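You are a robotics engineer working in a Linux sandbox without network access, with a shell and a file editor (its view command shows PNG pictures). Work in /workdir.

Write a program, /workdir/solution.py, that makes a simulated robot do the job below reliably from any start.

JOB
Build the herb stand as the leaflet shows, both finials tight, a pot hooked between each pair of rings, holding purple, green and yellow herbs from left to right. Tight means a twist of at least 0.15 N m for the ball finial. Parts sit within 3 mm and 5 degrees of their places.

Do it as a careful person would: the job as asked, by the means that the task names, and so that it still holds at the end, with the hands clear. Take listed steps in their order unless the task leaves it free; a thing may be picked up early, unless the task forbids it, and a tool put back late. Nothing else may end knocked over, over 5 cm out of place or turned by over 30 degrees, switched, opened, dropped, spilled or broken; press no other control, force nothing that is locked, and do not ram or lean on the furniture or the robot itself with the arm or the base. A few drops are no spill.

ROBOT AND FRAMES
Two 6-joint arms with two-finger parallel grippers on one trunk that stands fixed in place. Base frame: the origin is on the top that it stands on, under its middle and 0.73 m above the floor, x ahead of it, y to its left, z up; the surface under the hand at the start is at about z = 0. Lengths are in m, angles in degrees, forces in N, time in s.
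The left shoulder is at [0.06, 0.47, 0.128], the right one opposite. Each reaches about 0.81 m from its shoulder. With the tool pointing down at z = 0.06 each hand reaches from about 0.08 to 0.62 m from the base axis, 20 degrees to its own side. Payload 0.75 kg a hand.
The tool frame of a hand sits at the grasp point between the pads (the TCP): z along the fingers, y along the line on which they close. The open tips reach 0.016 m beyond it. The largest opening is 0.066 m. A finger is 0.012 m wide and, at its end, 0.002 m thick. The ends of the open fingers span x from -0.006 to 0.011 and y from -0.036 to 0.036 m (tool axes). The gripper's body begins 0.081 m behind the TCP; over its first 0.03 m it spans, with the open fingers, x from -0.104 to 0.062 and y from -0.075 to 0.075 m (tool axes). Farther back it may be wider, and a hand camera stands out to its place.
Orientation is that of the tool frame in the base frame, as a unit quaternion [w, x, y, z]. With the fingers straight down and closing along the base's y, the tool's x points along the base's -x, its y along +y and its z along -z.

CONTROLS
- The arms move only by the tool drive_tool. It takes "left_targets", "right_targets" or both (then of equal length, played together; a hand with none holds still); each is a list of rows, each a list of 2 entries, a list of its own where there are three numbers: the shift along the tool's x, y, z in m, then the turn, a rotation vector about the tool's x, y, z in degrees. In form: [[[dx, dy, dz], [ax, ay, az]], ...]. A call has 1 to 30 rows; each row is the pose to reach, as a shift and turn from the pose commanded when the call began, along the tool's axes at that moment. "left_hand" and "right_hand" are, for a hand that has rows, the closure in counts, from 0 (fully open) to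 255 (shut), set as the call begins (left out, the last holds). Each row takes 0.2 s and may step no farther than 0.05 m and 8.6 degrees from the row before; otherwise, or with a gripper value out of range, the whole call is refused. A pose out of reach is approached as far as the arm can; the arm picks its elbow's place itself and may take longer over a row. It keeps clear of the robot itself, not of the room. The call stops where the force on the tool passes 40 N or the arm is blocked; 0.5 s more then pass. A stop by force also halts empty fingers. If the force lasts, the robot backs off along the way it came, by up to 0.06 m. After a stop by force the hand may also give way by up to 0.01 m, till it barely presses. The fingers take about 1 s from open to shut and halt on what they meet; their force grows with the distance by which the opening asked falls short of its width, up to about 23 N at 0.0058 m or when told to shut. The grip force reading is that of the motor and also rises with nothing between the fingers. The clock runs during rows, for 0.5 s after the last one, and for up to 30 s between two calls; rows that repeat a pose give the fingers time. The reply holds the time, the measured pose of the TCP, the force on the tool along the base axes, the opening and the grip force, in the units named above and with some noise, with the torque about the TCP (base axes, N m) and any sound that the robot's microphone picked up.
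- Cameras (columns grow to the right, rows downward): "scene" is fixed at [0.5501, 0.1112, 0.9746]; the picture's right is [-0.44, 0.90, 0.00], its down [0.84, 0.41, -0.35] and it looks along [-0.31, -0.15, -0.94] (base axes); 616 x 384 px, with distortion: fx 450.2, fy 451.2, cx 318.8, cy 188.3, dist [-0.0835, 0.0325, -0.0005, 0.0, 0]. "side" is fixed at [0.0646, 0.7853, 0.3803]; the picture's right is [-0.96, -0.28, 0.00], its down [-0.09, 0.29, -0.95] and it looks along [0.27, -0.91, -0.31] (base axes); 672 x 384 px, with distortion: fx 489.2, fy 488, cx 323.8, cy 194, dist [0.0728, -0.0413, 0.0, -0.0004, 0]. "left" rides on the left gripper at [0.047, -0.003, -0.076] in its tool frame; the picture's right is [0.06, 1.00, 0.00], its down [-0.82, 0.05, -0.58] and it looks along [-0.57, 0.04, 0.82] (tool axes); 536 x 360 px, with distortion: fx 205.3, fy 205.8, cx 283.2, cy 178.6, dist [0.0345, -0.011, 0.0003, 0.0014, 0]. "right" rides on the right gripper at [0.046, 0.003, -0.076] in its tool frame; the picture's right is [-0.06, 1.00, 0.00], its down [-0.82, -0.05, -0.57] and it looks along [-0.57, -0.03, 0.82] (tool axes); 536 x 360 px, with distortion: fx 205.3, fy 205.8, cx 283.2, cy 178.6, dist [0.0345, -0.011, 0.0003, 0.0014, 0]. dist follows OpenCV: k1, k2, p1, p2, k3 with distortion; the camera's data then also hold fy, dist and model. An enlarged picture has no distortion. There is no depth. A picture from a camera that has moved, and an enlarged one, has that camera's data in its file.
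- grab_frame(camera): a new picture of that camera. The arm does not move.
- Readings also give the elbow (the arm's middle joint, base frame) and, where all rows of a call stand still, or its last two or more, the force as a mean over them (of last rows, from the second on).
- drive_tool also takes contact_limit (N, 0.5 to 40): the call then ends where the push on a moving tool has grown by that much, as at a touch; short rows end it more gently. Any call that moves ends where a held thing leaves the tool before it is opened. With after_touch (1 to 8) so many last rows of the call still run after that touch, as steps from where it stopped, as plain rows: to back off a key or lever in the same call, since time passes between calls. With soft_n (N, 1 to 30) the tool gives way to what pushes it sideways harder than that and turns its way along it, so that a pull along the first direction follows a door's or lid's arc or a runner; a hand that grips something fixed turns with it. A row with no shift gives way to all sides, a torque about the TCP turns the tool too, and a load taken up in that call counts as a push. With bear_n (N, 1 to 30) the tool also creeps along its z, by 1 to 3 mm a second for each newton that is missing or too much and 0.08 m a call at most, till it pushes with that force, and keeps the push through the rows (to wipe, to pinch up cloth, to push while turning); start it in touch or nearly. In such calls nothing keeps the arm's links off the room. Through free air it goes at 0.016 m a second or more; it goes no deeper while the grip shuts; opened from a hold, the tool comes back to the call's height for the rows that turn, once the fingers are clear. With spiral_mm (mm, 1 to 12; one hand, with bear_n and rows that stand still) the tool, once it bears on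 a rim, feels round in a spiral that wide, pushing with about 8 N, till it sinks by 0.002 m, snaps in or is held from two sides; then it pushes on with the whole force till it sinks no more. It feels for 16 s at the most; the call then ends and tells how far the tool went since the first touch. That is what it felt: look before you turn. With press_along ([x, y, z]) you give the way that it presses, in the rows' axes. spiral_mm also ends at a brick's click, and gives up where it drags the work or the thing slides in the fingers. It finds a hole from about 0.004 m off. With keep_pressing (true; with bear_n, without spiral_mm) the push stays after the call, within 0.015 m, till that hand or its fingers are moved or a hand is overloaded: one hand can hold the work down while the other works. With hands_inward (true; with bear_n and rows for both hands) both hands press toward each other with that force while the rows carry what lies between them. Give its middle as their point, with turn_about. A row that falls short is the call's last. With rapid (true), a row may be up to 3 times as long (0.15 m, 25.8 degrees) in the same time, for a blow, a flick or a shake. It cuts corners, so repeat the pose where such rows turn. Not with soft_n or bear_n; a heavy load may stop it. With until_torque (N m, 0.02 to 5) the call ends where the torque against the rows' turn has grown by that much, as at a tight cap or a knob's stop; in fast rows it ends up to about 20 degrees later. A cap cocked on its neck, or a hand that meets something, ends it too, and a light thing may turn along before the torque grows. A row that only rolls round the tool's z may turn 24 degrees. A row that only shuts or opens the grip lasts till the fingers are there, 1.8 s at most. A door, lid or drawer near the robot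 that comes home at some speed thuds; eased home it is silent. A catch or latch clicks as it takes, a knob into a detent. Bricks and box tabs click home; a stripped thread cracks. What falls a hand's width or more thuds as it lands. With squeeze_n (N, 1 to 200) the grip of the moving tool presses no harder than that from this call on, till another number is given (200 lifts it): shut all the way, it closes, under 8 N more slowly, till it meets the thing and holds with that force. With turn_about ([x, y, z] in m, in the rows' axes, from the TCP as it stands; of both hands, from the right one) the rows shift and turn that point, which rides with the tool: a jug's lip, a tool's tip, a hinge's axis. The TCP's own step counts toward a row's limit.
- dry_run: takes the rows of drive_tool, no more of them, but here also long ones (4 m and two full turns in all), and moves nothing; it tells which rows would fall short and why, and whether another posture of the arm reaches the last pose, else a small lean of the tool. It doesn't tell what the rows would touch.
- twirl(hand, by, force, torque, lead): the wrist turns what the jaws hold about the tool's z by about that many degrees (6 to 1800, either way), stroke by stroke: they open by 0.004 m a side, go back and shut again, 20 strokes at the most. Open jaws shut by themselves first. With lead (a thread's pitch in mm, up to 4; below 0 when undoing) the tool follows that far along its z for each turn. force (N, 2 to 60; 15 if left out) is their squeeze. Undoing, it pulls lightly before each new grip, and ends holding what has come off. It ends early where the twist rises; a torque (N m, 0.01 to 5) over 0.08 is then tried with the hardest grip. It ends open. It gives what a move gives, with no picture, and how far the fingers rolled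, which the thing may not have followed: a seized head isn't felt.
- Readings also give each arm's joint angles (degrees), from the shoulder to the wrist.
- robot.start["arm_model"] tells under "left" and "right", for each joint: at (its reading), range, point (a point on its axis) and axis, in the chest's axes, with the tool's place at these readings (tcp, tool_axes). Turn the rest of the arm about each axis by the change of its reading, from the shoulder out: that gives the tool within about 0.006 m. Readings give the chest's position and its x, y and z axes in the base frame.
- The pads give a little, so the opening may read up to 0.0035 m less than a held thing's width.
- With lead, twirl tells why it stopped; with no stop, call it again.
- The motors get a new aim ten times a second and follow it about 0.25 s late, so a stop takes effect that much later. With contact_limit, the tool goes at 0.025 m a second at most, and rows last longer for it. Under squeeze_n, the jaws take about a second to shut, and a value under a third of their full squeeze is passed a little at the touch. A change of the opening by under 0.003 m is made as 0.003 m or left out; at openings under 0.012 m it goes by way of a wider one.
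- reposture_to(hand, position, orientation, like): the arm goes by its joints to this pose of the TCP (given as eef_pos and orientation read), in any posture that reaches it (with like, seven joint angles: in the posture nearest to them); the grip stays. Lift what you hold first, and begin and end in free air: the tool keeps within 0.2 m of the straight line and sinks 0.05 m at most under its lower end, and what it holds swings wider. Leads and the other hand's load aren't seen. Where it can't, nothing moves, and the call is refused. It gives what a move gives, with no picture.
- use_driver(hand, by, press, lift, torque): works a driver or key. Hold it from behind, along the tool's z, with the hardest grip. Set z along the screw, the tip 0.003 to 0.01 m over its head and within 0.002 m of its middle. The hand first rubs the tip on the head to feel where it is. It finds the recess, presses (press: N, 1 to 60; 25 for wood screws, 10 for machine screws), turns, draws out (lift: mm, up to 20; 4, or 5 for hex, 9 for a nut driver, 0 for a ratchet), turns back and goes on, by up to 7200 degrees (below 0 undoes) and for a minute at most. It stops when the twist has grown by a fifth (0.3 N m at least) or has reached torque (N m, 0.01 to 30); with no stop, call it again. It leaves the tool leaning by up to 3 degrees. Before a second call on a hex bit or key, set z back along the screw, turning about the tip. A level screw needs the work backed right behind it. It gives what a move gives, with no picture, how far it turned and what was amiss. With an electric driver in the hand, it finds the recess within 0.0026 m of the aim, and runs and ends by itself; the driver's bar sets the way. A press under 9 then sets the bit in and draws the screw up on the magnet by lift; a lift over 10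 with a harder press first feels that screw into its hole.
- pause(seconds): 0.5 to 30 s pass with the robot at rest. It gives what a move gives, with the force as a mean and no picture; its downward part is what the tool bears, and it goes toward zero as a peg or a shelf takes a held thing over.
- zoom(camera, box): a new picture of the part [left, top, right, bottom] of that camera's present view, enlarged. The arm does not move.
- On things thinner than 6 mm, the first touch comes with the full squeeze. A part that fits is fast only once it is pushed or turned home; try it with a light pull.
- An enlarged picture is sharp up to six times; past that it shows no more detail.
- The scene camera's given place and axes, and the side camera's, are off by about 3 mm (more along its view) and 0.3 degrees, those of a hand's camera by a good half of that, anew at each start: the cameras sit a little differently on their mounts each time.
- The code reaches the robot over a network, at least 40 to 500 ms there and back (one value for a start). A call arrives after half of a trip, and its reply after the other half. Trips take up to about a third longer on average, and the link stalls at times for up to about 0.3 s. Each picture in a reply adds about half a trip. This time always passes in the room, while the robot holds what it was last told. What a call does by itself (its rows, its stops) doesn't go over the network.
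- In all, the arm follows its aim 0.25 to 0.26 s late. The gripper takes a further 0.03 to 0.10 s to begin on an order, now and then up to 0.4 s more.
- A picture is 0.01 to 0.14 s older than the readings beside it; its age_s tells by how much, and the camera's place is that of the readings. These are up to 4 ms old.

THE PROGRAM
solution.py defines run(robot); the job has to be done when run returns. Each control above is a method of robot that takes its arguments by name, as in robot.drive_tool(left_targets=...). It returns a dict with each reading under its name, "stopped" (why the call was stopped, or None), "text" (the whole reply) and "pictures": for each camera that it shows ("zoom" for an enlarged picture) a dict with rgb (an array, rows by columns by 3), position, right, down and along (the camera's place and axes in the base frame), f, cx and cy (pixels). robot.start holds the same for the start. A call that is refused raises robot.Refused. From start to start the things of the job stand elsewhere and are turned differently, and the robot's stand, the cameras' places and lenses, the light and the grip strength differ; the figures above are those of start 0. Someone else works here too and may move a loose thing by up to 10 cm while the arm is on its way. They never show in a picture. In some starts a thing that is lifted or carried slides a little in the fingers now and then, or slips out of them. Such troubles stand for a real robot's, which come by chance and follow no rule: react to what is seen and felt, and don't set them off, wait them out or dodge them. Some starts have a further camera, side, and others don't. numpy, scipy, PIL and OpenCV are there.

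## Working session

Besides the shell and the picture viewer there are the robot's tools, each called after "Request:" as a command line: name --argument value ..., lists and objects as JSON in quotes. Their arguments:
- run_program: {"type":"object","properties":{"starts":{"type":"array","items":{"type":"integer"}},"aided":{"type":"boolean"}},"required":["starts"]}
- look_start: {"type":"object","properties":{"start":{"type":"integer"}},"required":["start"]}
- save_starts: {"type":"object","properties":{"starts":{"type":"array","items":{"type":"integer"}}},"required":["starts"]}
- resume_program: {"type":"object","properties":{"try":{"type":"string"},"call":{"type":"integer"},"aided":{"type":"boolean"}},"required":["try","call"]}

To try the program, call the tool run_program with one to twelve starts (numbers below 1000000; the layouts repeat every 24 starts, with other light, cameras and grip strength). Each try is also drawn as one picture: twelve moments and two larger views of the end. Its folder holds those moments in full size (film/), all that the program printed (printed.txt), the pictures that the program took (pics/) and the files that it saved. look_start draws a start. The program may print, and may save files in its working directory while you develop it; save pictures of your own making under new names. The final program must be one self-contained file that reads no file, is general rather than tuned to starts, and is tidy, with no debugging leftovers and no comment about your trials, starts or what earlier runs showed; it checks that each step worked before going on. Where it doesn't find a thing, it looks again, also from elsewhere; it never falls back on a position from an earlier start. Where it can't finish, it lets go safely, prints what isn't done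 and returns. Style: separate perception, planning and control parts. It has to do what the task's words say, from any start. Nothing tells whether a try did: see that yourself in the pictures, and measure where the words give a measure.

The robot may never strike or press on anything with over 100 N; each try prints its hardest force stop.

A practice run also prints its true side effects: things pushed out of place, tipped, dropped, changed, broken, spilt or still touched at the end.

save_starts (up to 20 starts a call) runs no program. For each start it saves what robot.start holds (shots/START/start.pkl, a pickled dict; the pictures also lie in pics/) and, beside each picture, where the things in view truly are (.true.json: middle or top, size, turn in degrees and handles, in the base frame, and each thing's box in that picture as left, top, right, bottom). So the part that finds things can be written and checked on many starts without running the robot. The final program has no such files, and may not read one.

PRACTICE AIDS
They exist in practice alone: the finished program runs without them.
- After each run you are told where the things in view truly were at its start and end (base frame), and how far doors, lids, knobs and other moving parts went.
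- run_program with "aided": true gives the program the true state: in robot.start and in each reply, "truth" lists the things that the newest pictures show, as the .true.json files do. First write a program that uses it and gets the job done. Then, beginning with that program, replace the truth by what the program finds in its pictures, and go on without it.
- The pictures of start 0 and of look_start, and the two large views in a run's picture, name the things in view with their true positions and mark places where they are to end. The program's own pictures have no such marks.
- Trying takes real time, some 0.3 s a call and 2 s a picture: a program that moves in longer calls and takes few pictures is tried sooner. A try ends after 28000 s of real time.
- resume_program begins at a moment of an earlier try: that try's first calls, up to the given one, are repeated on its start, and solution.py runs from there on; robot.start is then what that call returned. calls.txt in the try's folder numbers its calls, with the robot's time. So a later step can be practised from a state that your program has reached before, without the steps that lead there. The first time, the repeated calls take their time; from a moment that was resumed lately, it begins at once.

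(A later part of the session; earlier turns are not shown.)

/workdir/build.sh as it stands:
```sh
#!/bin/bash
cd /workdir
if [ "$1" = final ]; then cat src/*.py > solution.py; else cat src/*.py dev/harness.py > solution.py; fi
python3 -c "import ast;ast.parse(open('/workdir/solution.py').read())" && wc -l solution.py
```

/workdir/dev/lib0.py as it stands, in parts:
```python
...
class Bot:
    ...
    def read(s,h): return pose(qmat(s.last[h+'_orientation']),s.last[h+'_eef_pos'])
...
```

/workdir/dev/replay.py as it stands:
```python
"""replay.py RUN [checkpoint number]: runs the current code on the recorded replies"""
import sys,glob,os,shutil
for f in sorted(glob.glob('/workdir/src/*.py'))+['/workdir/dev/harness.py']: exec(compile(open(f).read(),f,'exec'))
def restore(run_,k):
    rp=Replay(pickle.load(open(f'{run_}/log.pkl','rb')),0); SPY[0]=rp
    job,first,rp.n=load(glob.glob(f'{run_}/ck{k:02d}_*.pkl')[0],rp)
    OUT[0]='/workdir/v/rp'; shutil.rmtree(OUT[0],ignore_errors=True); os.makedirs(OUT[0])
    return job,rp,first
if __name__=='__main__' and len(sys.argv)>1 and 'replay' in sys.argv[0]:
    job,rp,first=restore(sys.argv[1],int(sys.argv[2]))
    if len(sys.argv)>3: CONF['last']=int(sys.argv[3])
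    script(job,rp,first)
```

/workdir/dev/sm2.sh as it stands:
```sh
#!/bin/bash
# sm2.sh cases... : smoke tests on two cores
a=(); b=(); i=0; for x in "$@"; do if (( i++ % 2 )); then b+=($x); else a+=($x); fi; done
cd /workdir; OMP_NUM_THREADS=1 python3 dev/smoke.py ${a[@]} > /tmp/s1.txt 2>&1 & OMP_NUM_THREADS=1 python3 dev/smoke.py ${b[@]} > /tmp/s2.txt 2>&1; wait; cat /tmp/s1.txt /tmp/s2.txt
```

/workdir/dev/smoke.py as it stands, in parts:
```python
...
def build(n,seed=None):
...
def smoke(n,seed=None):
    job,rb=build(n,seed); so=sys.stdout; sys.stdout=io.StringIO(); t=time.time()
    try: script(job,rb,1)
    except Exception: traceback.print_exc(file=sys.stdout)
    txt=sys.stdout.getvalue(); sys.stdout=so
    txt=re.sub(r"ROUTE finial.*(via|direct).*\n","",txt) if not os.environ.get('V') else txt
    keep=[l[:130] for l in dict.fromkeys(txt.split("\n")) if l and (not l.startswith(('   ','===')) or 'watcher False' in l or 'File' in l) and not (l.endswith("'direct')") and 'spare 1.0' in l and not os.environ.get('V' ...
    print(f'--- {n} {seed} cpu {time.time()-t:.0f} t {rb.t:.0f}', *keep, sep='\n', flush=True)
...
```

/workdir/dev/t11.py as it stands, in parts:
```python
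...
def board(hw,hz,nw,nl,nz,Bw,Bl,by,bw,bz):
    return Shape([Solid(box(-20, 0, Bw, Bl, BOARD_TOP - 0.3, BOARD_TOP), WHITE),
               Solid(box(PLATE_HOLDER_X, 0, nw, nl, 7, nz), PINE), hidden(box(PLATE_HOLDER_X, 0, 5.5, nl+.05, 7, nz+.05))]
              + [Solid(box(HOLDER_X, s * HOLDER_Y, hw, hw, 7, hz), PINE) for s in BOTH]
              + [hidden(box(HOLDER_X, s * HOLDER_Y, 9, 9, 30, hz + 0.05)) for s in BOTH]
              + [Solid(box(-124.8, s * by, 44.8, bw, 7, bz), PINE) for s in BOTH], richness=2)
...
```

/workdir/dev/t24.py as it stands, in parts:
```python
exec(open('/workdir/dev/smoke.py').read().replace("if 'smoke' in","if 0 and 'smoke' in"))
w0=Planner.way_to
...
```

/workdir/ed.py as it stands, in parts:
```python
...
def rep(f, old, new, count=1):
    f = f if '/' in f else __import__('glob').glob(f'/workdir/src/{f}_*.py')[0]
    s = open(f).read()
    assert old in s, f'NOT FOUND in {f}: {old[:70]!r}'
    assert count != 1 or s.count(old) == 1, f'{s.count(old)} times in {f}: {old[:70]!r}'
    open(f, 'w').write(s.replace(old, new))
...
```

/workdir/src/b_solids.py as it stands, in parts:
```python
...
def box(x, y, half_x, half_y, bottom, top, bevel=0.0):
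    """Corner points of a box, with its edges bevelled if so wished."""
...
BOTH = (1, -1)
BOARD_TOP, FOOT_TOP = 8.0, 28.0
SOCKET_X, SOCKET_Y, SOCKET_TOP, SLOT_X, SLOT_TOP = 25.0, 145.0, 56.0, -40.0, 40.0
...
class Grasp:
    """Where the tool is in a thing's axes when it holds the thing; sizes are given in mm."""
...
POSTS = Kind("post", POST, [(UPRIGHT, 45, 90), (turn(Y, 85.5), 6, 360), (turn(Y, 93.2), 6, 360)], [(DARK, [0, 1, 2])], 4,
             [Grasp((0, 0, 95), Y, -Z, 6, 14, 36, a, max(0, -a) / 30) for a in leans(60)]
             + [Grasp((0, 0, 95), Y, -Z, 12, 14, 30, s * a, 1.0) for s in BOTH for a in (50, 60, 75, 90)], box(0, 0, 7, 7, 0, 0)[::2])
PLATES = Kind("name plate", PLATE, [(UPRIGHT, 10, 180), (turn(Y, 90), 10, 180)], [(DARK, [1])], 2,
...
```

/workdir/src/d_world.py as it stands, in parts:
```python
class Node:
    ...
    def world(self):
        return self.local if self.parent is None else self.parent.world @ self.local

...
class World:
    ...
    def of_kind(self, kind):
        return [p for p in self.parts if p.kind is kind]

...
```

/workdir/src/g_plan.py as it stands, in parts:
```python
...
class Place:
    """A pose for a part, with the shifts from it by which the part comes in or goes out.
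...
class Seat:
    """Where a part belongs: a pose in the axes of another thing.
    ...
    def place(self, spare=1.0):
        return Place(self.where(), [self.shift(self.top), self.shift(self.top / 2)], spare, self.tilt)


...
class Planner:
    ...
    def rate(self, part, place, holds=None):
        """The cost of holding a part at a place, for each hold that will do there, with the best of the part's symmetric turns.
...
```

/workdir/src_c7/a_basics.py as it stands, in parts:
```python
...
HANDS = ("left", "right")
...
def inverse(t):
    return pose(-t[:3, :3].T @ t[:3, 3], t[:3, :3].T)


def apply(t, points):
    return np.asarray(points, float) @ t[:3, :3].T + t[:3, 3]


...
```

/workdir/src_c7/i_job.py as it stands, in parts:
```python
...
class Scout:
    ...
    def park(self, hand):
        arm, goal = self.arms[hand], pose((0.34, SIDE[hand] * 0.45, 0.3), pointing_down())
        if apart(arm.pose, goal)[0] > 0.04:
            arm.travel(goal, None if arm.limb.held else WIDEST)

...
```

```bash
cd /workdir; cat dev/smoke.py; cat dev/script.py; cat src/d_world.py | sed -n 1,260p
```

```text
"""smoke.py START [seed]: blind dry run of planning and code paths on a layout built from the truth; ideal arm, stub eyes"""
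exec(open('/workdir/dev/replay.py').read().replace("if __name__","if 0 and __name__"))
import re; exec(open('/workdir/dev/script.py').read()); OUT[0]='/tmp'
class Ideal(Spy):
    def __init__(s,start): s.start,s.n,s.t,s.truth,s.Refused,s.log=start,0,0,None,KeyError,[]; s.gap={h:.066 for h in HANDS}; s.width=None; s.T=0; s.strokes=0
    def drive_tool(s,**k):
        s.n+=1; P={}; r={'stopped':None,'text':''}
        for h,a in s.job.arms.items():
            if h+'_targets' in k:
                d,t=k[h+'_targets'][-1]; P[h]=nudge(a.command,np.r_[d,np.array(t)*DEG]); s.t+=.2*len(k[h+'_targets'])+.5
                if h+'_hand' in k: s.gap[h]=s.width if k[h+'_hand']==255 else .066*(1-k[h+'_hand']/255); s.T=0
                if t==[0,0,3] or np.allclose(t,[0,0,3]): s.T+=.06
                if 'until_torque' in k:
                    s.strokes+=1
                    if s.strokes%8==0: r['stopped']='torque'
            p=P.get(h,a.limb.read); x,y,z,w=Rotation.from_matrix(p[:3,:3]).as_quat()
            r.update({h+'_eef_pos':p[:3,3],h+'_orientation':[w,x,y,z],h+'_finger_gap':s.gap[h],h+'_finger_force':0,h+'_ft_force':[0,0,0],h+'_torque':[0,0,s.T]})
        return r
def build(n,seed=None):
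    st=pickle.load(open(f'/workdir/shots/{n}/start.pkl','rb')); rb=Ideal(st); SPY[0]=rb; job=rb.job=Job(rb); w=job.world
    T=json.load(open(f'/workdir/shots/{n}/pics/000_scene.true.json')); T=T if isinstance(T,list) else T['things']
    f=[t for t in T if 'foot' in t['name']][0]; b=Node(pose(np.array(f['centre'])*[1,1,0]),shape=BOARD); w.anchor(b,Node(np.eye(4),None,b,FOOT))
    l=[t for t in T if t['name']=='leaflet']; w.leaflet=Node(pose(np.array(l[0]['centre'])*[1,1,0],turn(Z,l[0]['yaw']+90)),shape=LEAFLET) if l else None
    rng=np.random.default_rng(seed)
    for key,kind in (('post',POSTS),('plate',PLATES),('square rail',SQUARE_RAILS),('round rail',ROUND_RAILS),('finial',FINIALS),('pot',POTS),('bunch',HERBS)):
        for t in T:
            if key in t['name']:
                R=turn(Z,t['yaw']+90 if seed is None or kind not in (POTS,FINIALS,HERBS) else rng.uniform(0,360))@(kind.rests[1][:3,:3] if t['tilt']>45 else np.eye(3))
                p=Part(kind,pose(np.array(t['centre'])-R@kind.shape.middle,R)); p.colour=t['name'].split()[0] if kind is HERBS else None
                c=p.middle; p.local[2,3]+=w.floor(c,kind)-apply(p.local,kind.shape.points)[:,2].min() if kind in (HERBS,FINIALS,POTS) else 0
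                w.parts.append(p)
    if seed is not None:
        for p in w.parts:
            if p.kind in (POTS,FINIALS,HERBS):
                home=p.local
                for _ in range(30):
                    p.local=shifted(home,np.r_[rng.uniform(-.07,.07,2),0]); sk=apply(p.local,p.kind.skin); p.local[2,3]+=w.floor(p.middle,p.kind)-sk[:,2].min(); sk=apply(p.local,p.kind.skin)
                    if clearance(sk[None],0.,[b for b in w.things([p,w.table,w.board])])[0]>.02 and clearance(sk[None]+Z*.004,0.,[w.board])[0]>.002 and w.floor(p.middle,p.kind)<.01 and abs(p.middle[1])<.5: break
                else: p.local=home
    if os.environ.get('DROP'):
        for key in os.environ['DROP'].split(','):
            kind=globals()[key]; p=w.of_kind(kind)[rng.integers(len(w.of_kind(kind)))]; home=p.local; c=p.middle
            for k in range(400):
                if kind in RAILS: R=turn(Z,rng.normal(0,6))@turn(Y,rng.choice([90,-90]) if kind is SQUARE_RAILS else rng.uniform(-90,90))
                else: R=turn(Z,rng.uniform(0,360))@kind.rests[rng.integers(1,len(kind.rests))][:3,:3]
                at=c+np.r_[rng.uniform(-1,1,2)*(.02 if kind in RAILS else .04+k*.0003),0]
                p.local=pose(at-R@kind.shape.middle,R); sk=apply(p.local,kind.skin); p.local[2,3]+=w.floor(p.middle,kind)-sk[:,2].min()
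                if kind in RAILS: p.local=w.lay(kind,p.local,p.middle+Z)
                sk=apply(p.local,kind.skin)
                if clearance(sk[None]+Z*.003,0.,w.things([p,w.table]))[0]>.002: break
            else: p.local=home
    for a in job.arms.values(): a.FRICTION=np.full(6,1e-6)
    return job,rb
Eyes.look=lambda s,h,f=(),c=(),**k: list(f)
Eyes.reconsider=lambda s,c,p: None
Eyes.follow_foot=lambda s,c: None
Eyes.presence=lambda s,c,p: 1.0
Scout.search=lambda s: None
_p0=Handler.seize
def _pick(s,arm,part,grasp): SPY[0].width=grasp.width-.001; return _p0(s,arm,part,grasp)
Handler.seize=_pick
def smoke(n,seed=None):
    job,rb=build(n,seed); so=sys.stdout; sys.stdout=io.StringIO(); t=time.time()
    try: script(job,rb,1)
    except Exception: traceback.print_exc(file=sys.stdout)
    txt=sys.stdout.getvalue(); sys.stdout=so
    txt=re.sub(r"ROUTE finial.*(via|direct).*\n","",txt) if not os.environ.get('V') else txt
    keep=[l[:130] for l in dict.fromkeys(txt.split("\n")) if l and (not l.startswith(('   ','===')) or 'watcher False' in l or 'File' in l) and not (l.endswith("'direct')") and 'spare 1.0' in l and not os.environ.get('V')) and l!='UNDONE ()']
    print(f'--- {n} {seed} cpu {time.time()-t:.0f} t {rb.t:.0f}', *keep, sep='\n', flush=True)
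if 'smoke' in sys.argv[0]:
    for a in sys.argv[1:]: smoke(*map(int,a.split(':')))
def compare(job, spy):
    w = job.world
    truth = spy.start.get('truth')
    if not truth: return
    T = {t['name']: t for t in truth}; f = np.array(T['herb stand foot']['centre']) * [1, 1, 0]; off = w.board.world[:3, 3] - f
    print('anchor off', off * 1000, heading(w.board.world[:3, 0]), 'leaflet', None if w.leaflet is None else (w.leaflet.world[:2, 3] - off[:2] - T['leaflet']['centre'][:2]) * 1000)
    for p in w.parts:
        t = min(truth, key=lambda t: np.linalg.norm(p.middle - off - t['centre']))
        print('  ', p.name, '~', t['name'], np.round((p.middle - off - t['centre']) * 1000, 1), 'yaw', round(wrap(heading(p.world[:3, 0]) - t['yaw'] - 90)) if p.kind in (POTS, SQUARE_RAILS, ROUND_RAILS) else '', 'tilt', round(angle_between(p.world[:3, 2], Z)), t['tilt'], {k: round(v, 2) for k, v in (getattr(p, 'bloom', None) or {}).items()} or '')
def script(job, spy, first):
    last = CONF.get('last', 99)
    try:
        if first == 0:
            checkpoint(job, 0); job.scout.survey()
            with contextlib.suppress(Exception): compare(job, spy)
        for k, seat in enumerate(job.leaflet_steps(), 1):
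            if k < first: seat.part = job.seats[k - 1].part; continue
            job.seats = job.seats[:k - 1]
            checkpoint(job, k)
            if k > last: return
            print(f'=== step {k} {seat.name} at call {spy.n} t {spy.t}')
            job.seats.append(seat); job.fill(seat)
        checkpoint(job, k + 1)
    except Trouble as t:
        print('STOPPED', t)
    job.stand_back(); print('UNDONE', job.undone())

class Node:
    """A pose to be estimated: a hand, a camera or a thing, perhaps riding on another."""

    margin = 0.0

    def __init__(self, local, cov=None, parent=None, shape=None):
        self.local, self.cov, self.parent, self.shape = local.copy(), cov, parent, shape

    @property
    def world(self):
        return self.local if self.parent is None else self.parent.world @ self.local

    def put(self, world):
        self.local = world if self.parent is None else inverse(self.parent.world) @ world

    def chain(self):
        return [self] + (self.parent.chain() if self.parent else [])

    def doubt(self, frame, shift_mm, turn_deg):
        """Sets the uncertainty, given along and about the axes of some frame in the world."""
        t = inverse(self.world) @ frame
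        carry = np.block([[t[:3, :3], np.cross(t[:3, 3], t[:3, :3].T).T], [np.zeros((3, 3)), t[:3, :3]]])
        self.cov = carry @ spread(shift_mm, turn_deg) @ carry.T


class Part(Node):
    """A part of the kit. It rides on a hand while it is held, and on the foot once it is fitted."""

    def __init__(self, kind, local):
        super().__init__(local, shape=kind.shape)
        self.kind, self.tight = kind, False
        self.colour = self.bloom = self.grasp = self.spotter = None

    @property
    def name(self):
        return f"{self.colour} {self.kind.name}" if self.colour else self.kind.name

    @property
    def middle(self):
        return apply(self.world, self.shape.middle)

    @property
    def upright(self):
        return self.world[2, 2] > 0.9

    def corners(self, margin=0.012):
        """The corners of a box round the part, in the world."""
        half = (self.shape.high - self.shape.low) / 2 + margin
        return apply(self.world, self.shape.middle + half * box(0, 0, 1, 1, -1, 1))

    def ride_on(self, parent):
        world, self.parent = self.world, parent
        self.put(world)

    def doubt_in_hand(self, scale=1.0):
        """Uncertainty of a held thing: it may have slid and turned between the pads."""
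        loose = 0.7 if self.kind in (POSTS, PLATES, *RAILS) else 2.0
        self.doubt(self.parent.world @ pose(self.grasp.point), np.array([1.5, 0.5 * loose, 1.5]) * scale, np.array([loose, 3, loose]) * scale)
        if self.kind is ROUND_RAILS:
            self.cov[4, 4] += (3 * DEG * scale) ** 2
        if self.kind.round:
            self.cov[5] = self.cov[:, 5] = 0

    def doubt_on_floor(self, shift_mm, turn_deg, rocking=1.0):
        """Uncertainty of a thing at rest: it may have slid and turned, but hardly risen or tipped."""
        self.doubt(pose(self.middle), (shift_mm, shift_mm, 0.3 * rocking), (0.3 * rocking, 0.3 * rocking, turn_deg))
        if self.kind is ROUND_RAILS:
            self.cov[4, 4] += (6 * DEG) ** 2
        if self.kind.round:
            self.cov[5] = self.cov[:, 5] = 0


def camera_pose(picture):
    u, _, vt = np.linalg.svd(np.column_stack([picture["right"], picture["down"], picture["along"]]))
    return pose(picture["position"], u @ vt)


def tool_pose(reply, hand):
    w, x, y, z = reply[f"{hand}_orientation"]
    return pose(reply[f"{hand}_eef_pos"], Rotation.from_quat([x, y, z, w]).as_matrix())


class Limb:
    """Where an arm truly is. Its readings are corrected by errors that are learnt from its camera.

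    The errors are an offset for each joint, a shift of the base, a shift of the tool, and a
    small rest that holds only near the posture in which it was seen.
    """

    PRIOR = np.concatenate([[1.2, 0.6, 0.6, 3.0, 1.8, 2.2], np.array([7, 7, 2, 1, 1, 1]) * MM,
                            np.full(3, 0.8 * MM), np.full(3, 0.16 * DEG)])

    def __init__(self, name, start):
        self.name = name
        self.kin = Kinematics(start["arm_model"][name], start["chest position"])
        self.error, self.cov = np.zeros(18), np.diag(self.PRIOR ** 2)
        self.read = tool_pose(start, name)
        self.given_mount = inverse(self.read) @ camera_pose(start["pictures"][name])
        self.mount_count = 1
        self.hand = Node(self.read, shape=PALM)
        self.camera = Node(self.given_mount, spread((1.1, 1.1, 2.5), 0.15), self.hand)
        self.fingers = {s: Node(np.eye(4), parent=self.hand, shape=FINGERS[s]) for s in BOTH}
        self.links = [Node(np.eye(4), shape=UPPER_ARM), Node(np.eye(4), shape=FOREARM)]
        for body in self.bodies:
            body.margin = 0.025
        self.held = None
        self.note(self.read, start[f"{name}_finger_gap"])

    @property
    def bodies(self):
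        return [self.hand, *self.fingers.values(), *self.links]

    def note(self, read, gap=None):
        """Takes in new readings."""
        distance, angle = apart(self.read, read)
        fade = np.ones(18)
        fade[12:] = math.exp(-distance / 0.25 - angle / 50)
        self.error, self.cov = self.error * fade, self.cov * np.outer(fade, fade) + np.diag((1 - fade ** 2) * self.PRIOR ** 2)
        self.read, self.q = read, self.kin.solve(read)
        if gap is not None:
            self.gap = gap
        self._refresh()

    def note_camera(self, given):
        """Takes in the place that a picture gives for the camera, which is finer and newer than the readings."""
        if self.mount_count < 25:
            self.mount_count += 1
            self.given_mount = nudge(self.given_mount, twist_to(self.given_mount, inverse(self.read) @ given) / self.mount_count)
        self.note(given @ inverse(self.given_mount))

    def _offset(self, error):
        return nudge(pose(error[9:12]), error[12:])

    def true_pose(self, q, error=None):
        """The true tool pose for joint readings (one set or many)."""
        error = self.error if error is None else error
        return pose(error[6:9]) @ self.kin.forward(q + error[:6]) @ self._offset(error)

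    def joints_for(self, tool):
        """The joint readings at which the tool truly has this pose (one or many)."""
        return self.kin.solve(pose(-self.error[6:9]) @ tool @ inverse(self._offset(self.error))) - self.error[:6]

    def elbow_and_wrist(self, q):
        elbow, wrist, _ = self.kin.links(q + self.error[:6])
        return elbow + self.error[6:9], wrist + self.error[6:9]

    def _refresh(self):
        self.hand.local = self.true_pose(self.q)
        steps = np.diag(self.PRIOR * 1e-3)
        self.gain = np.array([twist_to(self.hand.local, self.true_pose(self.q, self.error + s)) / s.sum() for s in steps]).T
        self.hand.cov = self.gain @ self.cov @ self.gain.T + spread(0.15, 0.03)
        for s, finger in self.fingers.items():
            finger.local = pose(Y * s * self.gap / 2)
        joints = [self.kin.shoulder + self.error[6:9], *self.elbow_and_wrist(self.q)]
        across = unit(np.cross(Z, joints[2] - joints[0]))
        for link, a, b in zip(self.links, joints, joints[1:]):
            link.local = pose(a, np.column_stack([np.cross(across, unit(b - a)), across, unit(b - a)]))

    def learn(self, seen, cov):
        """Takes in the hand's pose as fitted to a picture, with the covariance that is left."""
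        self._refresh()
        weight = self.cov @ self.gain.T @ np.linalg.inv(self.hand.cov)
        self.error = self.error + weight @ twist_to(self.hand.local, seen)
        self.cov = self.cov - weight @ (self.hand.cov - cov) @ weight.T
        self.error[12:] += twist_to(self.true_pose(self.q), seen)
        self._refresh()


def cast(origin, rays, bodies):
    """Distance to, and tone of, the first thing that each ray meets."""
    best = np.full(len(rays), np.inf)
    tone = np.full(len(rays), PALE)
    for body in bodies:
        back = inverse(body.world)
        o, d = apply(back, origin), rays @ back[:3, :3].T
        shape = body.shape
        to = shape.centres - o
        along = d @ to.T
        near = (np.sum(to * to, 1) - along ** 2 < shape.radii ** 2) & (along > -shape.radii)
        for k in np.flatnonzero(near.any(0)):
            which = np.flatnonzero(near[:, k])
            planes = shape.solids[k].planes
            slope = d[which] @ planes[:, :3].T
            slope[np.abs(slope) < 1e-12] = 1e-12
            t = -(planes[:, :3] @ o + planes[:, 3]) / slope
            enter = np.where(slope < 0, t, -np.inf).max(1)
            leave = np.where(slope > 0, t, np.inf).min(1)
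            hit = (enter < leave) & (enter > 0) & (enter < best[which])
            best[which[hit]] = enter[hit]
            tone[which[hit]] = shape.solids[k].tone
    return best, tone


class World:
    """What is known to stand where. The work board, once found, anchors all other places."""

    def __init__(self, start):
        self.limbs = {hand: Limb(hand, start) for hand in HANDS}
        self.plinths, self.table = Node(np.eye(4), shape=PLINTHS), Node(pose(X * 0.3), shape=TABLE)
        self.walls = Node(np.eye(4), parent=self.table, shape=WALLS)
        self.board = self.foot = self.leaflet = None
        self.parts = []

    def anchor(self, board, foot):
        self.board, self.foot, self.table.local = board, foot, pose(board.world[:3, 3])

    def on_table(self, point):
        at = apply(inverse(self.table.world), point)[:2]
        return np.all(at > TABLE.low[:2]) and np.all(at < TABLE.high[:2])

    def things(self, but=()):
        """The table and all that is on it, or in a hand."""
        known = [self.table, self.plinths, self.board, self.foot, self.leaflet] + self.parts
        return [b for b in known if b is not None and b not in but]

    def bodies(self, but=()):
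        return self.things(but) + [b for limb in self.limbs.values() for b in limb.bodies]

    def of_kind(self, kind):
        return [p for p in self.parts if p.kind is kind]

    def loose(self):
        return [p for p in self.parts if p.parent is None]

    def floor(self, point, kind):
        """The height of what a thing of this kind rests on at that place."""
        if self.board is None:
            return BOARD_TOP * MM
        for body, top in ((self.foot, FOOT_TOP), (self.board, BOARD_TOP)):
            x, y, _ = at = apply(inverse(body.world), point)
            slab = body.shape.solids[0]
            if np.all(at[:2] > slab.low[:2] - 0.008) and np.all(at[:2] < slab.high[:2] + 0.008):
                on_bearers = kind in RAILS and -0.172 < x < -0.078 and abs(y) < 0.1
                return (BEARER_TOP - 1.5 if on_bearers else top) * MM
        return 0.0

    def lay(self, kind, placed, eye):
        """The pose in which a long thing lies on what is under it, and which looks from the eye much like a given one."""
        shape, middle = kind.shape, apply(placed, kind.shape.middle)
        along = unit(placed[:3, np.argmax(shape.high - shape.low)] * [1, 1, 0])
        points = np.concatenate([np.linspace(a, b, 2 + int(np.linalg.norm(b - a) / 0.002)) for a, b in apply(placed, shape.edge_ends)])
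        sky, ground = middle + Z * 50, np.inf
        below = [self.table, self.board, self.foot] + [part for part in self.loose() if part.kind in RAILS]
        for side in (X, -X, Y, -Y):
            rays = unit(points + 0.003 * side - sky)
            ground = np.minimum(ground, np.maximum(sky[2] + cast(sky, rays, below)[0] * rays[:, 2], 0))
        levers = np.c_[np.ones(len(points)), (points - middle) @ along]
        lift, pitch = linprog([1, 0], -levers, points[:, 2] - ground, bounds=[(None, None), (-0.4, 0.4)]).x
        lifted = middle + (eye - middle) * lift / (eye - middle)[2]
        return pose(lifted, turn(np.cross(along, Z), pitch / DEG)) @ pose(-middle) @ placed
```

```bash
cd /workdir; cat > dev/t40.py <<'EOF'
import os; os.environ['DROP']='POTS,POSTS'
exec(open('/workdir/dev/smoke.py').read())
for a in sys.argv[1:]:
    job,rb=build(*map(int,a.split(':'))); w=job.world; pl=job.planner
    for h in HANDS: job.scout.park(h)
    p=[q for q in w.of_kind(POSTS) if not q.upright]
    if not p: print(a,'none'); continue
    p=p[0]; print(a, 'rel', np.round(apply(inverse(w.board.world),p.middle)*1000), 'axis', p.world[:3,2].round(2))
    for spare in (1,.5,0):
        r=pl.rate(p,Place(p.world,[Z*.045],spare)); print('  spare',spare,[(h[0][0],POSTS.grasps.index(h[1]),round(float(v.cost),1)) for h,v in r.items()])
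    for s in BOTH:
        seat=Seat("post", POSTS, w.foot, (SOCKET_X, s * SOCKET_Y, FOOT_TOP), [(SOCKET_TOP - FOOT_TOP, 0.35)])
        r=pl.rate(p,seat.place(.5)); print('  seat',s,[(h[0][0],POSTS.grasps.index(h[1]),round(float(v.cost),1)) for h,v in r.items()])
EOF
./build.sh; python3 dev/t40.py 0:1 8:5 3:7 5:4 4:8 2>&1 | cut -c1-260
```

```text
2617 solution.py
0:1 rel [ 62. 185.  18.] axis [-0.98  0.18 -0.06]
  spare 1 []
  spare 0.5 []
  spare 0 []
  seat 1 [('l', 0, 4.0), ('l', 1, 2.7), ('l', 2, 1.5), ('l', 3, 0.7), ('l', 4, 0.0), ('l', 5, 0.1), ('l', 6, 0.6), ('l', 7, 1.1), ('l', 8, 1.8), ('l', 9, 2.3), ('l', 10, 2.8), ('l', 13, 2.4), ('l', 14, 3.0), ('r', 0, 3.9), ('r', 1, 2.5), ('r', 7, 1.3), ('r', 8
  seat -1 [('l', 0, 3.9), ('l', 1, 2.5), ('l', 7, 1.3), ('l', 8, 1.9), ('l', 9, 2.5), ('l', 10, 2.9), ('l', 13, 2.3), ('l', 14, 2.9), ('r', 0, 4.0), ('r', 1, 2.7), ('r', 2, 1.5), ('r', 3, 0.7), ('r', 4, 0.0), ('r', 5, 0.1), ('r', 6, 0.6), ('r', 7, 1.1), ('r', 
8:5 rel [ 109. -256.   18.] axis [ 0.38  0.92 -0.06]
  spare 1 []
  spare 0.5 []
  spare 0 []
  seat 1 [('l', 0, 4.0), ('l', 1, 2.6), ('l', 2, 1.5), ('l', 3, 0.7), ('l', 4, 0.0), ('l', 5, 0.2), ('l', 6, 0.7), ('l', 7, 1.1), ('l', 8, 1.8), ('l', 9, 2.3), ('l', 10, 2.8), ('l', 13, 2.4), ('l', 14, 3.0), ('r', 0, 3.9), ('r', 8, 2.0), ('r', 9, 2.7), ('r', 1
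  seat -1 [('l', 0, 3.9), ('l', 1, 2.5), ('l', 7, 1.3), ('l', 8, 2.0), ('l', 9, 2.5), ('l', 10, 3.0), ('l', 13, 2.3), ('l', 14, 2.9), ('r', 0, 4.0), ('r', 1, 2.6), ('r', 2, 1.5), ('r', 3, 0.7), ('r', 4, 0.0), ('r', 5, 0.4), ('r', 6, 0.6), ('r', 7, 1.1), ('r', 
3:7 rel [  51. -250.   18.] axis [ 0.82 -0.57 -0.06]
  spare 1 []
  spare 0.5 []
  spare 0 []
  seat 1 [('l', 0, 4.0), ('l', 1, 2.7), ('l', 2, 1.5), ('l', 3, 0.6), ('l', 4, 0.0), ('l', 5, 0.2), ('l', 6, 0.6), ('l', 7, 1.1), ('l', 8, 1.8), ('l', 9, 2.3), ('l', 10, 2.8), ('l', 13, 2.4), ('l', 14, 3.0), ('r', 0, 3.9), ('r', 1, 2.5), ('r', 2, 1.7), ('r', 6
  seat -1 [('l', 0, 3.9), ('l', 7, 1.8), ('l', 8, 2.0), ('l', 9, 2.5), ('l', 10, 3.0), ('l', 13, 2.3), ('l', 14, 2.9), ('r', 0, 4.0), ('r', 1, 2.7), ('r', 2, 1.5), ('r', 3, 0.7), ('r', 4, 0.0), ('r', 5, 0.1), ('r', 6, 0.6), ('r', 7, 1.1), ('r', 8, 1.8), ('r', 
5:4 rel [ 88. 263.  18.] axis [-1.    0.08 -0.06]
  spare 1 []
  spare 0.5 []
  spare 0 []
  seat 1 [('l', 0, 4.0), ('l', 1, 2.7), ('l', 2, 1.5), ('l', 3, 0.7), ('l', 4, 0.0), ('l', 5, 0.1), ('l', 6, 0.6), ('l', 7, 1.1), ('l', 8, 1.8), ('l', 9, 2.3), ('l', 10, 2.8), ('l', 13, 2.4), ('l', 14, 3.0), ('r', 0, 3.9), ('r', 1, 2.5), ('r', 7, 1.3), ('r', 8
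  seat -1 [('l', 0, 3.9), ('l', 1, 2.5), ('l', 7, 1.3), ('l', 8, 1.9), ('l', 9, 2.5), ('l', 10, 2.9), ('l', 13, 2.3), ('l', 14, 2.9), ('r', 0, 4.0), ('r', 1, 2.7), ('r', 2, 1.5), ('r', 3, 0.7), ('r', 4, 0.0), ('r', 5, 0.1), ('r', 6, 0.6), ('r', 7, 1.1), ('r', 
4:8 rel [ 113. -217.   21.] axis [-0.2   0.98  0.08]
  spare 1 []
  spare 0.5 []
  spare 0 []
  seat 1 [('l', 0, 4.0), ('l', 1, 2.7), ('l', 2, 1.5), ('l', 3, 0.7), ('l', 4, 0.0), ('l', 5, 0.1), ('l', 6, 0.6), ('l', 7, 1.1), ('l', 9, 2.3), ('l', 10, 3.8), ('l', 13, 2.4), ('l', 14, 3.0), ('r', 0, 3.9), ('r', 1, 2.5), ('r', 7, 1.3), ('r', 8, 2.0), ('r', 9
  seat -1 [('l', 0, 3.9), ('l', 1, 2.5), ('l', 7, 1.3), ('l', 8, 1.9), ('l', 9, 2.5), ('l', 10, 2.9), ('l', 13, 2.3), ('l', 14, 2.9), ('r', 0, 4.0), ('r', 1, 2.6), ('r', 2, 1.5), ('r', 3, 0.7), ('r', 4, 0.0), ('r', 5, 0.1), ('r', 6, 0.6), ('r', 7, 1.1), ('r', 
```

```bash
cd /workdir; cat ed.py; python3 - <<'EOF'
exec(open('ed.py').read())
rep('b', """             + [Grasp((0, 0, 95), Y, -Z, 12, 14, 30, s * a, 1.0) for s in BOTH for a in (50, 60, 75, 90)], box(0, 0, 7, 7, 0, 0)[::2])""",
"""             + [Grasp((0, 0, z), Y, -Z, 12, 14, 26, s * a, 1 + abs(z - 95) / 60) for z in (12, 38, 95, 118) for s in BOTH for a in (50, 62, 90)],
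             box(0, 0, 7, 7, 0, 0)[::2])""")
EOF
./build.sh; python3 dev/t40.py 0:1 8:5 3:7 5:4 4:8 2>&1 | grep -v seat | cut -c1-200; DROP=POTS,POSTS dev/sm2.sh 0:1 8:5 3:7 5:4 4:8 1:2 | grep -v pot
```

```text
"""dev helper: rep(file, old, new) with a check"""
def rep(f, old, new, count=1):
    f = f if '/' in f else __import__('glob').glob(f'/workdir/src/{f}_*.py')[0]
    s = open(f).read()
    assert old in s, f'NOT FOUND in {f}: {old[:70]!r}'
    assert count != 1 or s.count(old) == 1, f'{s.count(old)} times in {f}: {old[:70]!r}'
    open(f, 'w').write(s.replace(old, new))
def between(f, a, b, new):
    f = f if '/' in f else __import__('glob').glob(f'/workdir/src/{f}_*.py')[0]
    s = open(f).read(); i = s.index(a); j = len(s) if b is None else s.index(b, i + 1)
    open(f, 'w').write(s[:i] + new + s[j:])
2618 solution.py
0:1 rel [ 62. 185.  18.] axis [-0.98  0.18 -0.06]
  spare 1 [('l', 9, 4.5), ('l', 10, 3.5), ('l', 11, 2.8), ('l', 13, 3.8), ('l', 14, 3.1), ('l', 17, 2.8), ('l', 19, 3.8), ('l', 20, 3.0)]
  spare 0.5 [('l', 9, 4.5), ('l', 10, 3.5), ('l', 11, 2.8), ('l', 12, 4.8), ('l', 13, 3.8), ('l', 14, 3.1), ('l', 17, 2.8), ('l', 19, 3.8), ('l', 20, 3.0)]
  spare 0 [('l', 9, 4.5), ('l', 10, 3.5), ('l', 11, 2.8), ('l', 12, 4.8), ('l', 13, 3.8), ('l', 14, 3.1), ('l', 16, 3.8), ('l', 17, 2.8), ('l', 19, 3.8), ('l', 20, 3.0)]
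8:5 rel [ 109. -256.   18.] axis [ 0.38  0.92 -0.06]
  spare 1 [('r', 9, 5.1), ('r', 10, 3.7), ('r', 11, 3.1), ('r', 13, 3.4), ('r', 14, 2.8), ('r', 16, 3.5), ('r', 17, 2.8), ('r', 19, 3.4), ('r', 20, 2.5), ('r', 29, 2.7)]
  spare 0.5 [('r', 9, 5.1), ('r', 10, 3.7), ('r', 11, 3.1), ('r', 13, 3.4), ('r', 14, 2.8), ('r', 16, 3.5), ('r', 17, 2.8), ('r', 19, 3.4), ('r', 20, 2.5), ('r', 29, 2.7)]
  spare 0 [('r', 9, 5.1), ('r', 10, 3.7), ('r', 11, 3.1), ('r', 12, 6.0), ('r', 13, 3.4), ('r', 14, 2.8), ('r', 16, 3.5), ('r', 17, 2.8), ('r', 19, 3.4), ('r', 20, 2.5), ('r', 29, 2.7), ('r', 32, 2.6)
3:7 rel [  51. -250.   18.] axis [ 0.82 -0.57 -0.06]
  spare 1 [('r', 9, 4.2), ('r', 10, 3.7), ('r', 11, 2.9), ('r', 13, 3.4), ('r', 14, 2.8), ('r', 16, 3.4), ('r', 17, 2.6), ('r', 20, 2.5), ('r', 29, 2.5), ('r', 32, 2.3)]
  spare 0.5 [('r', 9, 4.2), ('r', 10, 3.7), ('r', 11, 2.9), ('r', 13, 3.4), ('r', 14, 2.8), ('r', 15, 4.3), ('r', 16, 3.4), ('r', 17, 2.6), ('r', 20, 2.5), ('r', 29, 2.5), ('r', 32, 2.3)]
  spare 0 [('r', 9, 4.2), ('r', 10, 3.7), ('r', 11, 2.9), ('r', 13, 3.4), ('r', 14, 2.8), ('r', 15, 4.3), ('r', 16, 3.4), ('r', 17, 2.6), ('r', 20, 2.5), ('r', 29, 2.5), ('r', 32, 2.3)]
5:4 rel [ 88. 263.  18.] axis [-1.    0.08 -0.06]
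  spare 1 [('l', 9, 5.0), ('l', 10, 3.3), ('l', 13, 3.5), ('l', 14, 3.6), ('l', 16, 3.7), ('l', 17, 2.4), ('l', 20, 2.9), ('l', 29, 2.3), ('l', 32, 2.6)]
  spare 0.5 [('l', 9, 5.0), ('l', 10, 3.3), ('l', 13, 3.5), ('l', 14, 3.6), ('l', 15, 4.6), ('l', 16, 3.7), ('l', 17, 2.4), ('l', 19, 4.2), ('l', 20, 2.9), ('l', 29, 2.3), ('l', 32, 2.6)]
  spare 0 [('l', 9, 5.0), ('l', 10, 3.3), ('l', 13, 3.5), ('l', 14, 3.6), ('l', 15, 4.6), ('l', 16, 3.7), ('l', 17, 2.4), ('l', 19, 4.2), ('l', 20, 2.9), ('l', 22, 3.3), ('l', 29, 2.3), ('l', 32, 2.6)
4:8 rel [ 113. -217.   21.] axis [-0.2   0.98  0.08]
  spare 1 [('r', 10, 3.9), ('r', 13, 3.7), ('r', 27, 2.6), ('r', 28, 2.2), ('r', 29, 1.8), ('r', 30, 2.4), ('r', 31, 2.0), ('r', 32, 1.7)]
  spare 0.5 [('r', 9, 4.3), ('r', 10, 3.9), ('r', 12, 4.1), ('r', 13, 3.7), ('r', 16, 3.6), ('r', 27, 2.6), ('r', 28, 2.2), ('r', 29, 1.8), ('r', 30, 2.4), ('r', 31, 2.0), ('r', 32, 1.7)]
  spare 0 [('r', 9, 4.3), ('r', 10, 3.9), ('r', 12, 4.1), ('r', 13, 3.7), ('r', 16, 3.6), ('r', 27, 2.6), ('r', 28, 2.2), ('r', 29, 1.8), ('r', 30, 2.4), ('r', 31, 2.0), ('r', 32, 1.7)]
--- 0 1 cpu 101 t 790
--- 3 7 cpu 80 t 764
--- 4 8 cpu 51 t 792
--- 8 5 cpu 84 t 722
--- 5 4 cpu 36 t 769
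ROUTE post at [398. 280.  18.] tilt 93 spare 1.0: ('left', 16, 10.7, 'via [360. 317.   8.] tilt 0')
--- 1 2 cpu 33 t 740
```

```bash
cd /workdir; ls runs | tail -15; ls runs/027_start25 | head -30; cat dev/brief.sh; grep -h "left the\|slip" runs/02[3-7]*/dev.txt | cut -c1-220 | head -20
```

```text
025_start9
026_start11
026_start4
027_start24
027_start25
027_start27
027_start28
027_start29
027_start30
027_start31
027_start32
027_start33
027_start34
027_start35
028_start25
calls.txt
ck00_0.pkl
ck01_40.pkl
ck02_96.pkl
ck03_165.pkl
ck04_252.pkl
ck05_345.pkl
ck06_447.pkl
ck07_556.pkl
ck08_681.pkl
ck09_754.pkl
ck10_805.pkl
ck11_904.pkl
dev.txt
film
film.png
log.pkl
ov
pics
printed.txt
solution.py
#!/bin/bash
# brief.sh RUN... : only troubles
for r in "$@"; do echo "##### $r"; grep -av '^   \|^ROUTE.*direct\|^anchor\|^  File\|^    ' /workdir/runs/$r/dev.txt | sed 's/ at call / @/; s/=== step /#/' | awk '{ if ($0==p) c++; else { if (c) printf("(x%d) ", c+1); c=0; if ($0 ~ /^#/) printf("%s %s | ", $1, $(NF-2)); else printf("\n%s\n", substr($0,1,'${W:-150}')); p=$0 } } END {print ""}' | grep -av '^$'; grep -a 'drive_tool:' /workdir/runs/$r/dev.txt | cut -c1-130 | grep -av "torque" | head -${N:-6}; done
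   [242] drive_tool: heard: thud | stopped in row 7 (left hand): the held thing left the tool; the commanded pose is now the measured one
square rail: the square rail has left the left hand
   [734] drive_tool: stopped in row 4 (right hand): the held thing left the tool; the commanded pose is now the measured one
finial: the finial has left the right hand
   [553] drive_tool: stopped in row 9 (left hand): the held thing left the tool; the commanded pose is now the measured one
finial: the finial has left the left hand
   [511] drive_tool: stopped in row 7 (left hand): the held thing left the tool; the commanded pose is now the measured one
finial: the finial has left the left hand
   [1203] drive_tool: stops so far: 1, the hardest at 40 N | stopped in row 6 (left hand): the held thing left the tool; the commanded pose is now the measured one
```

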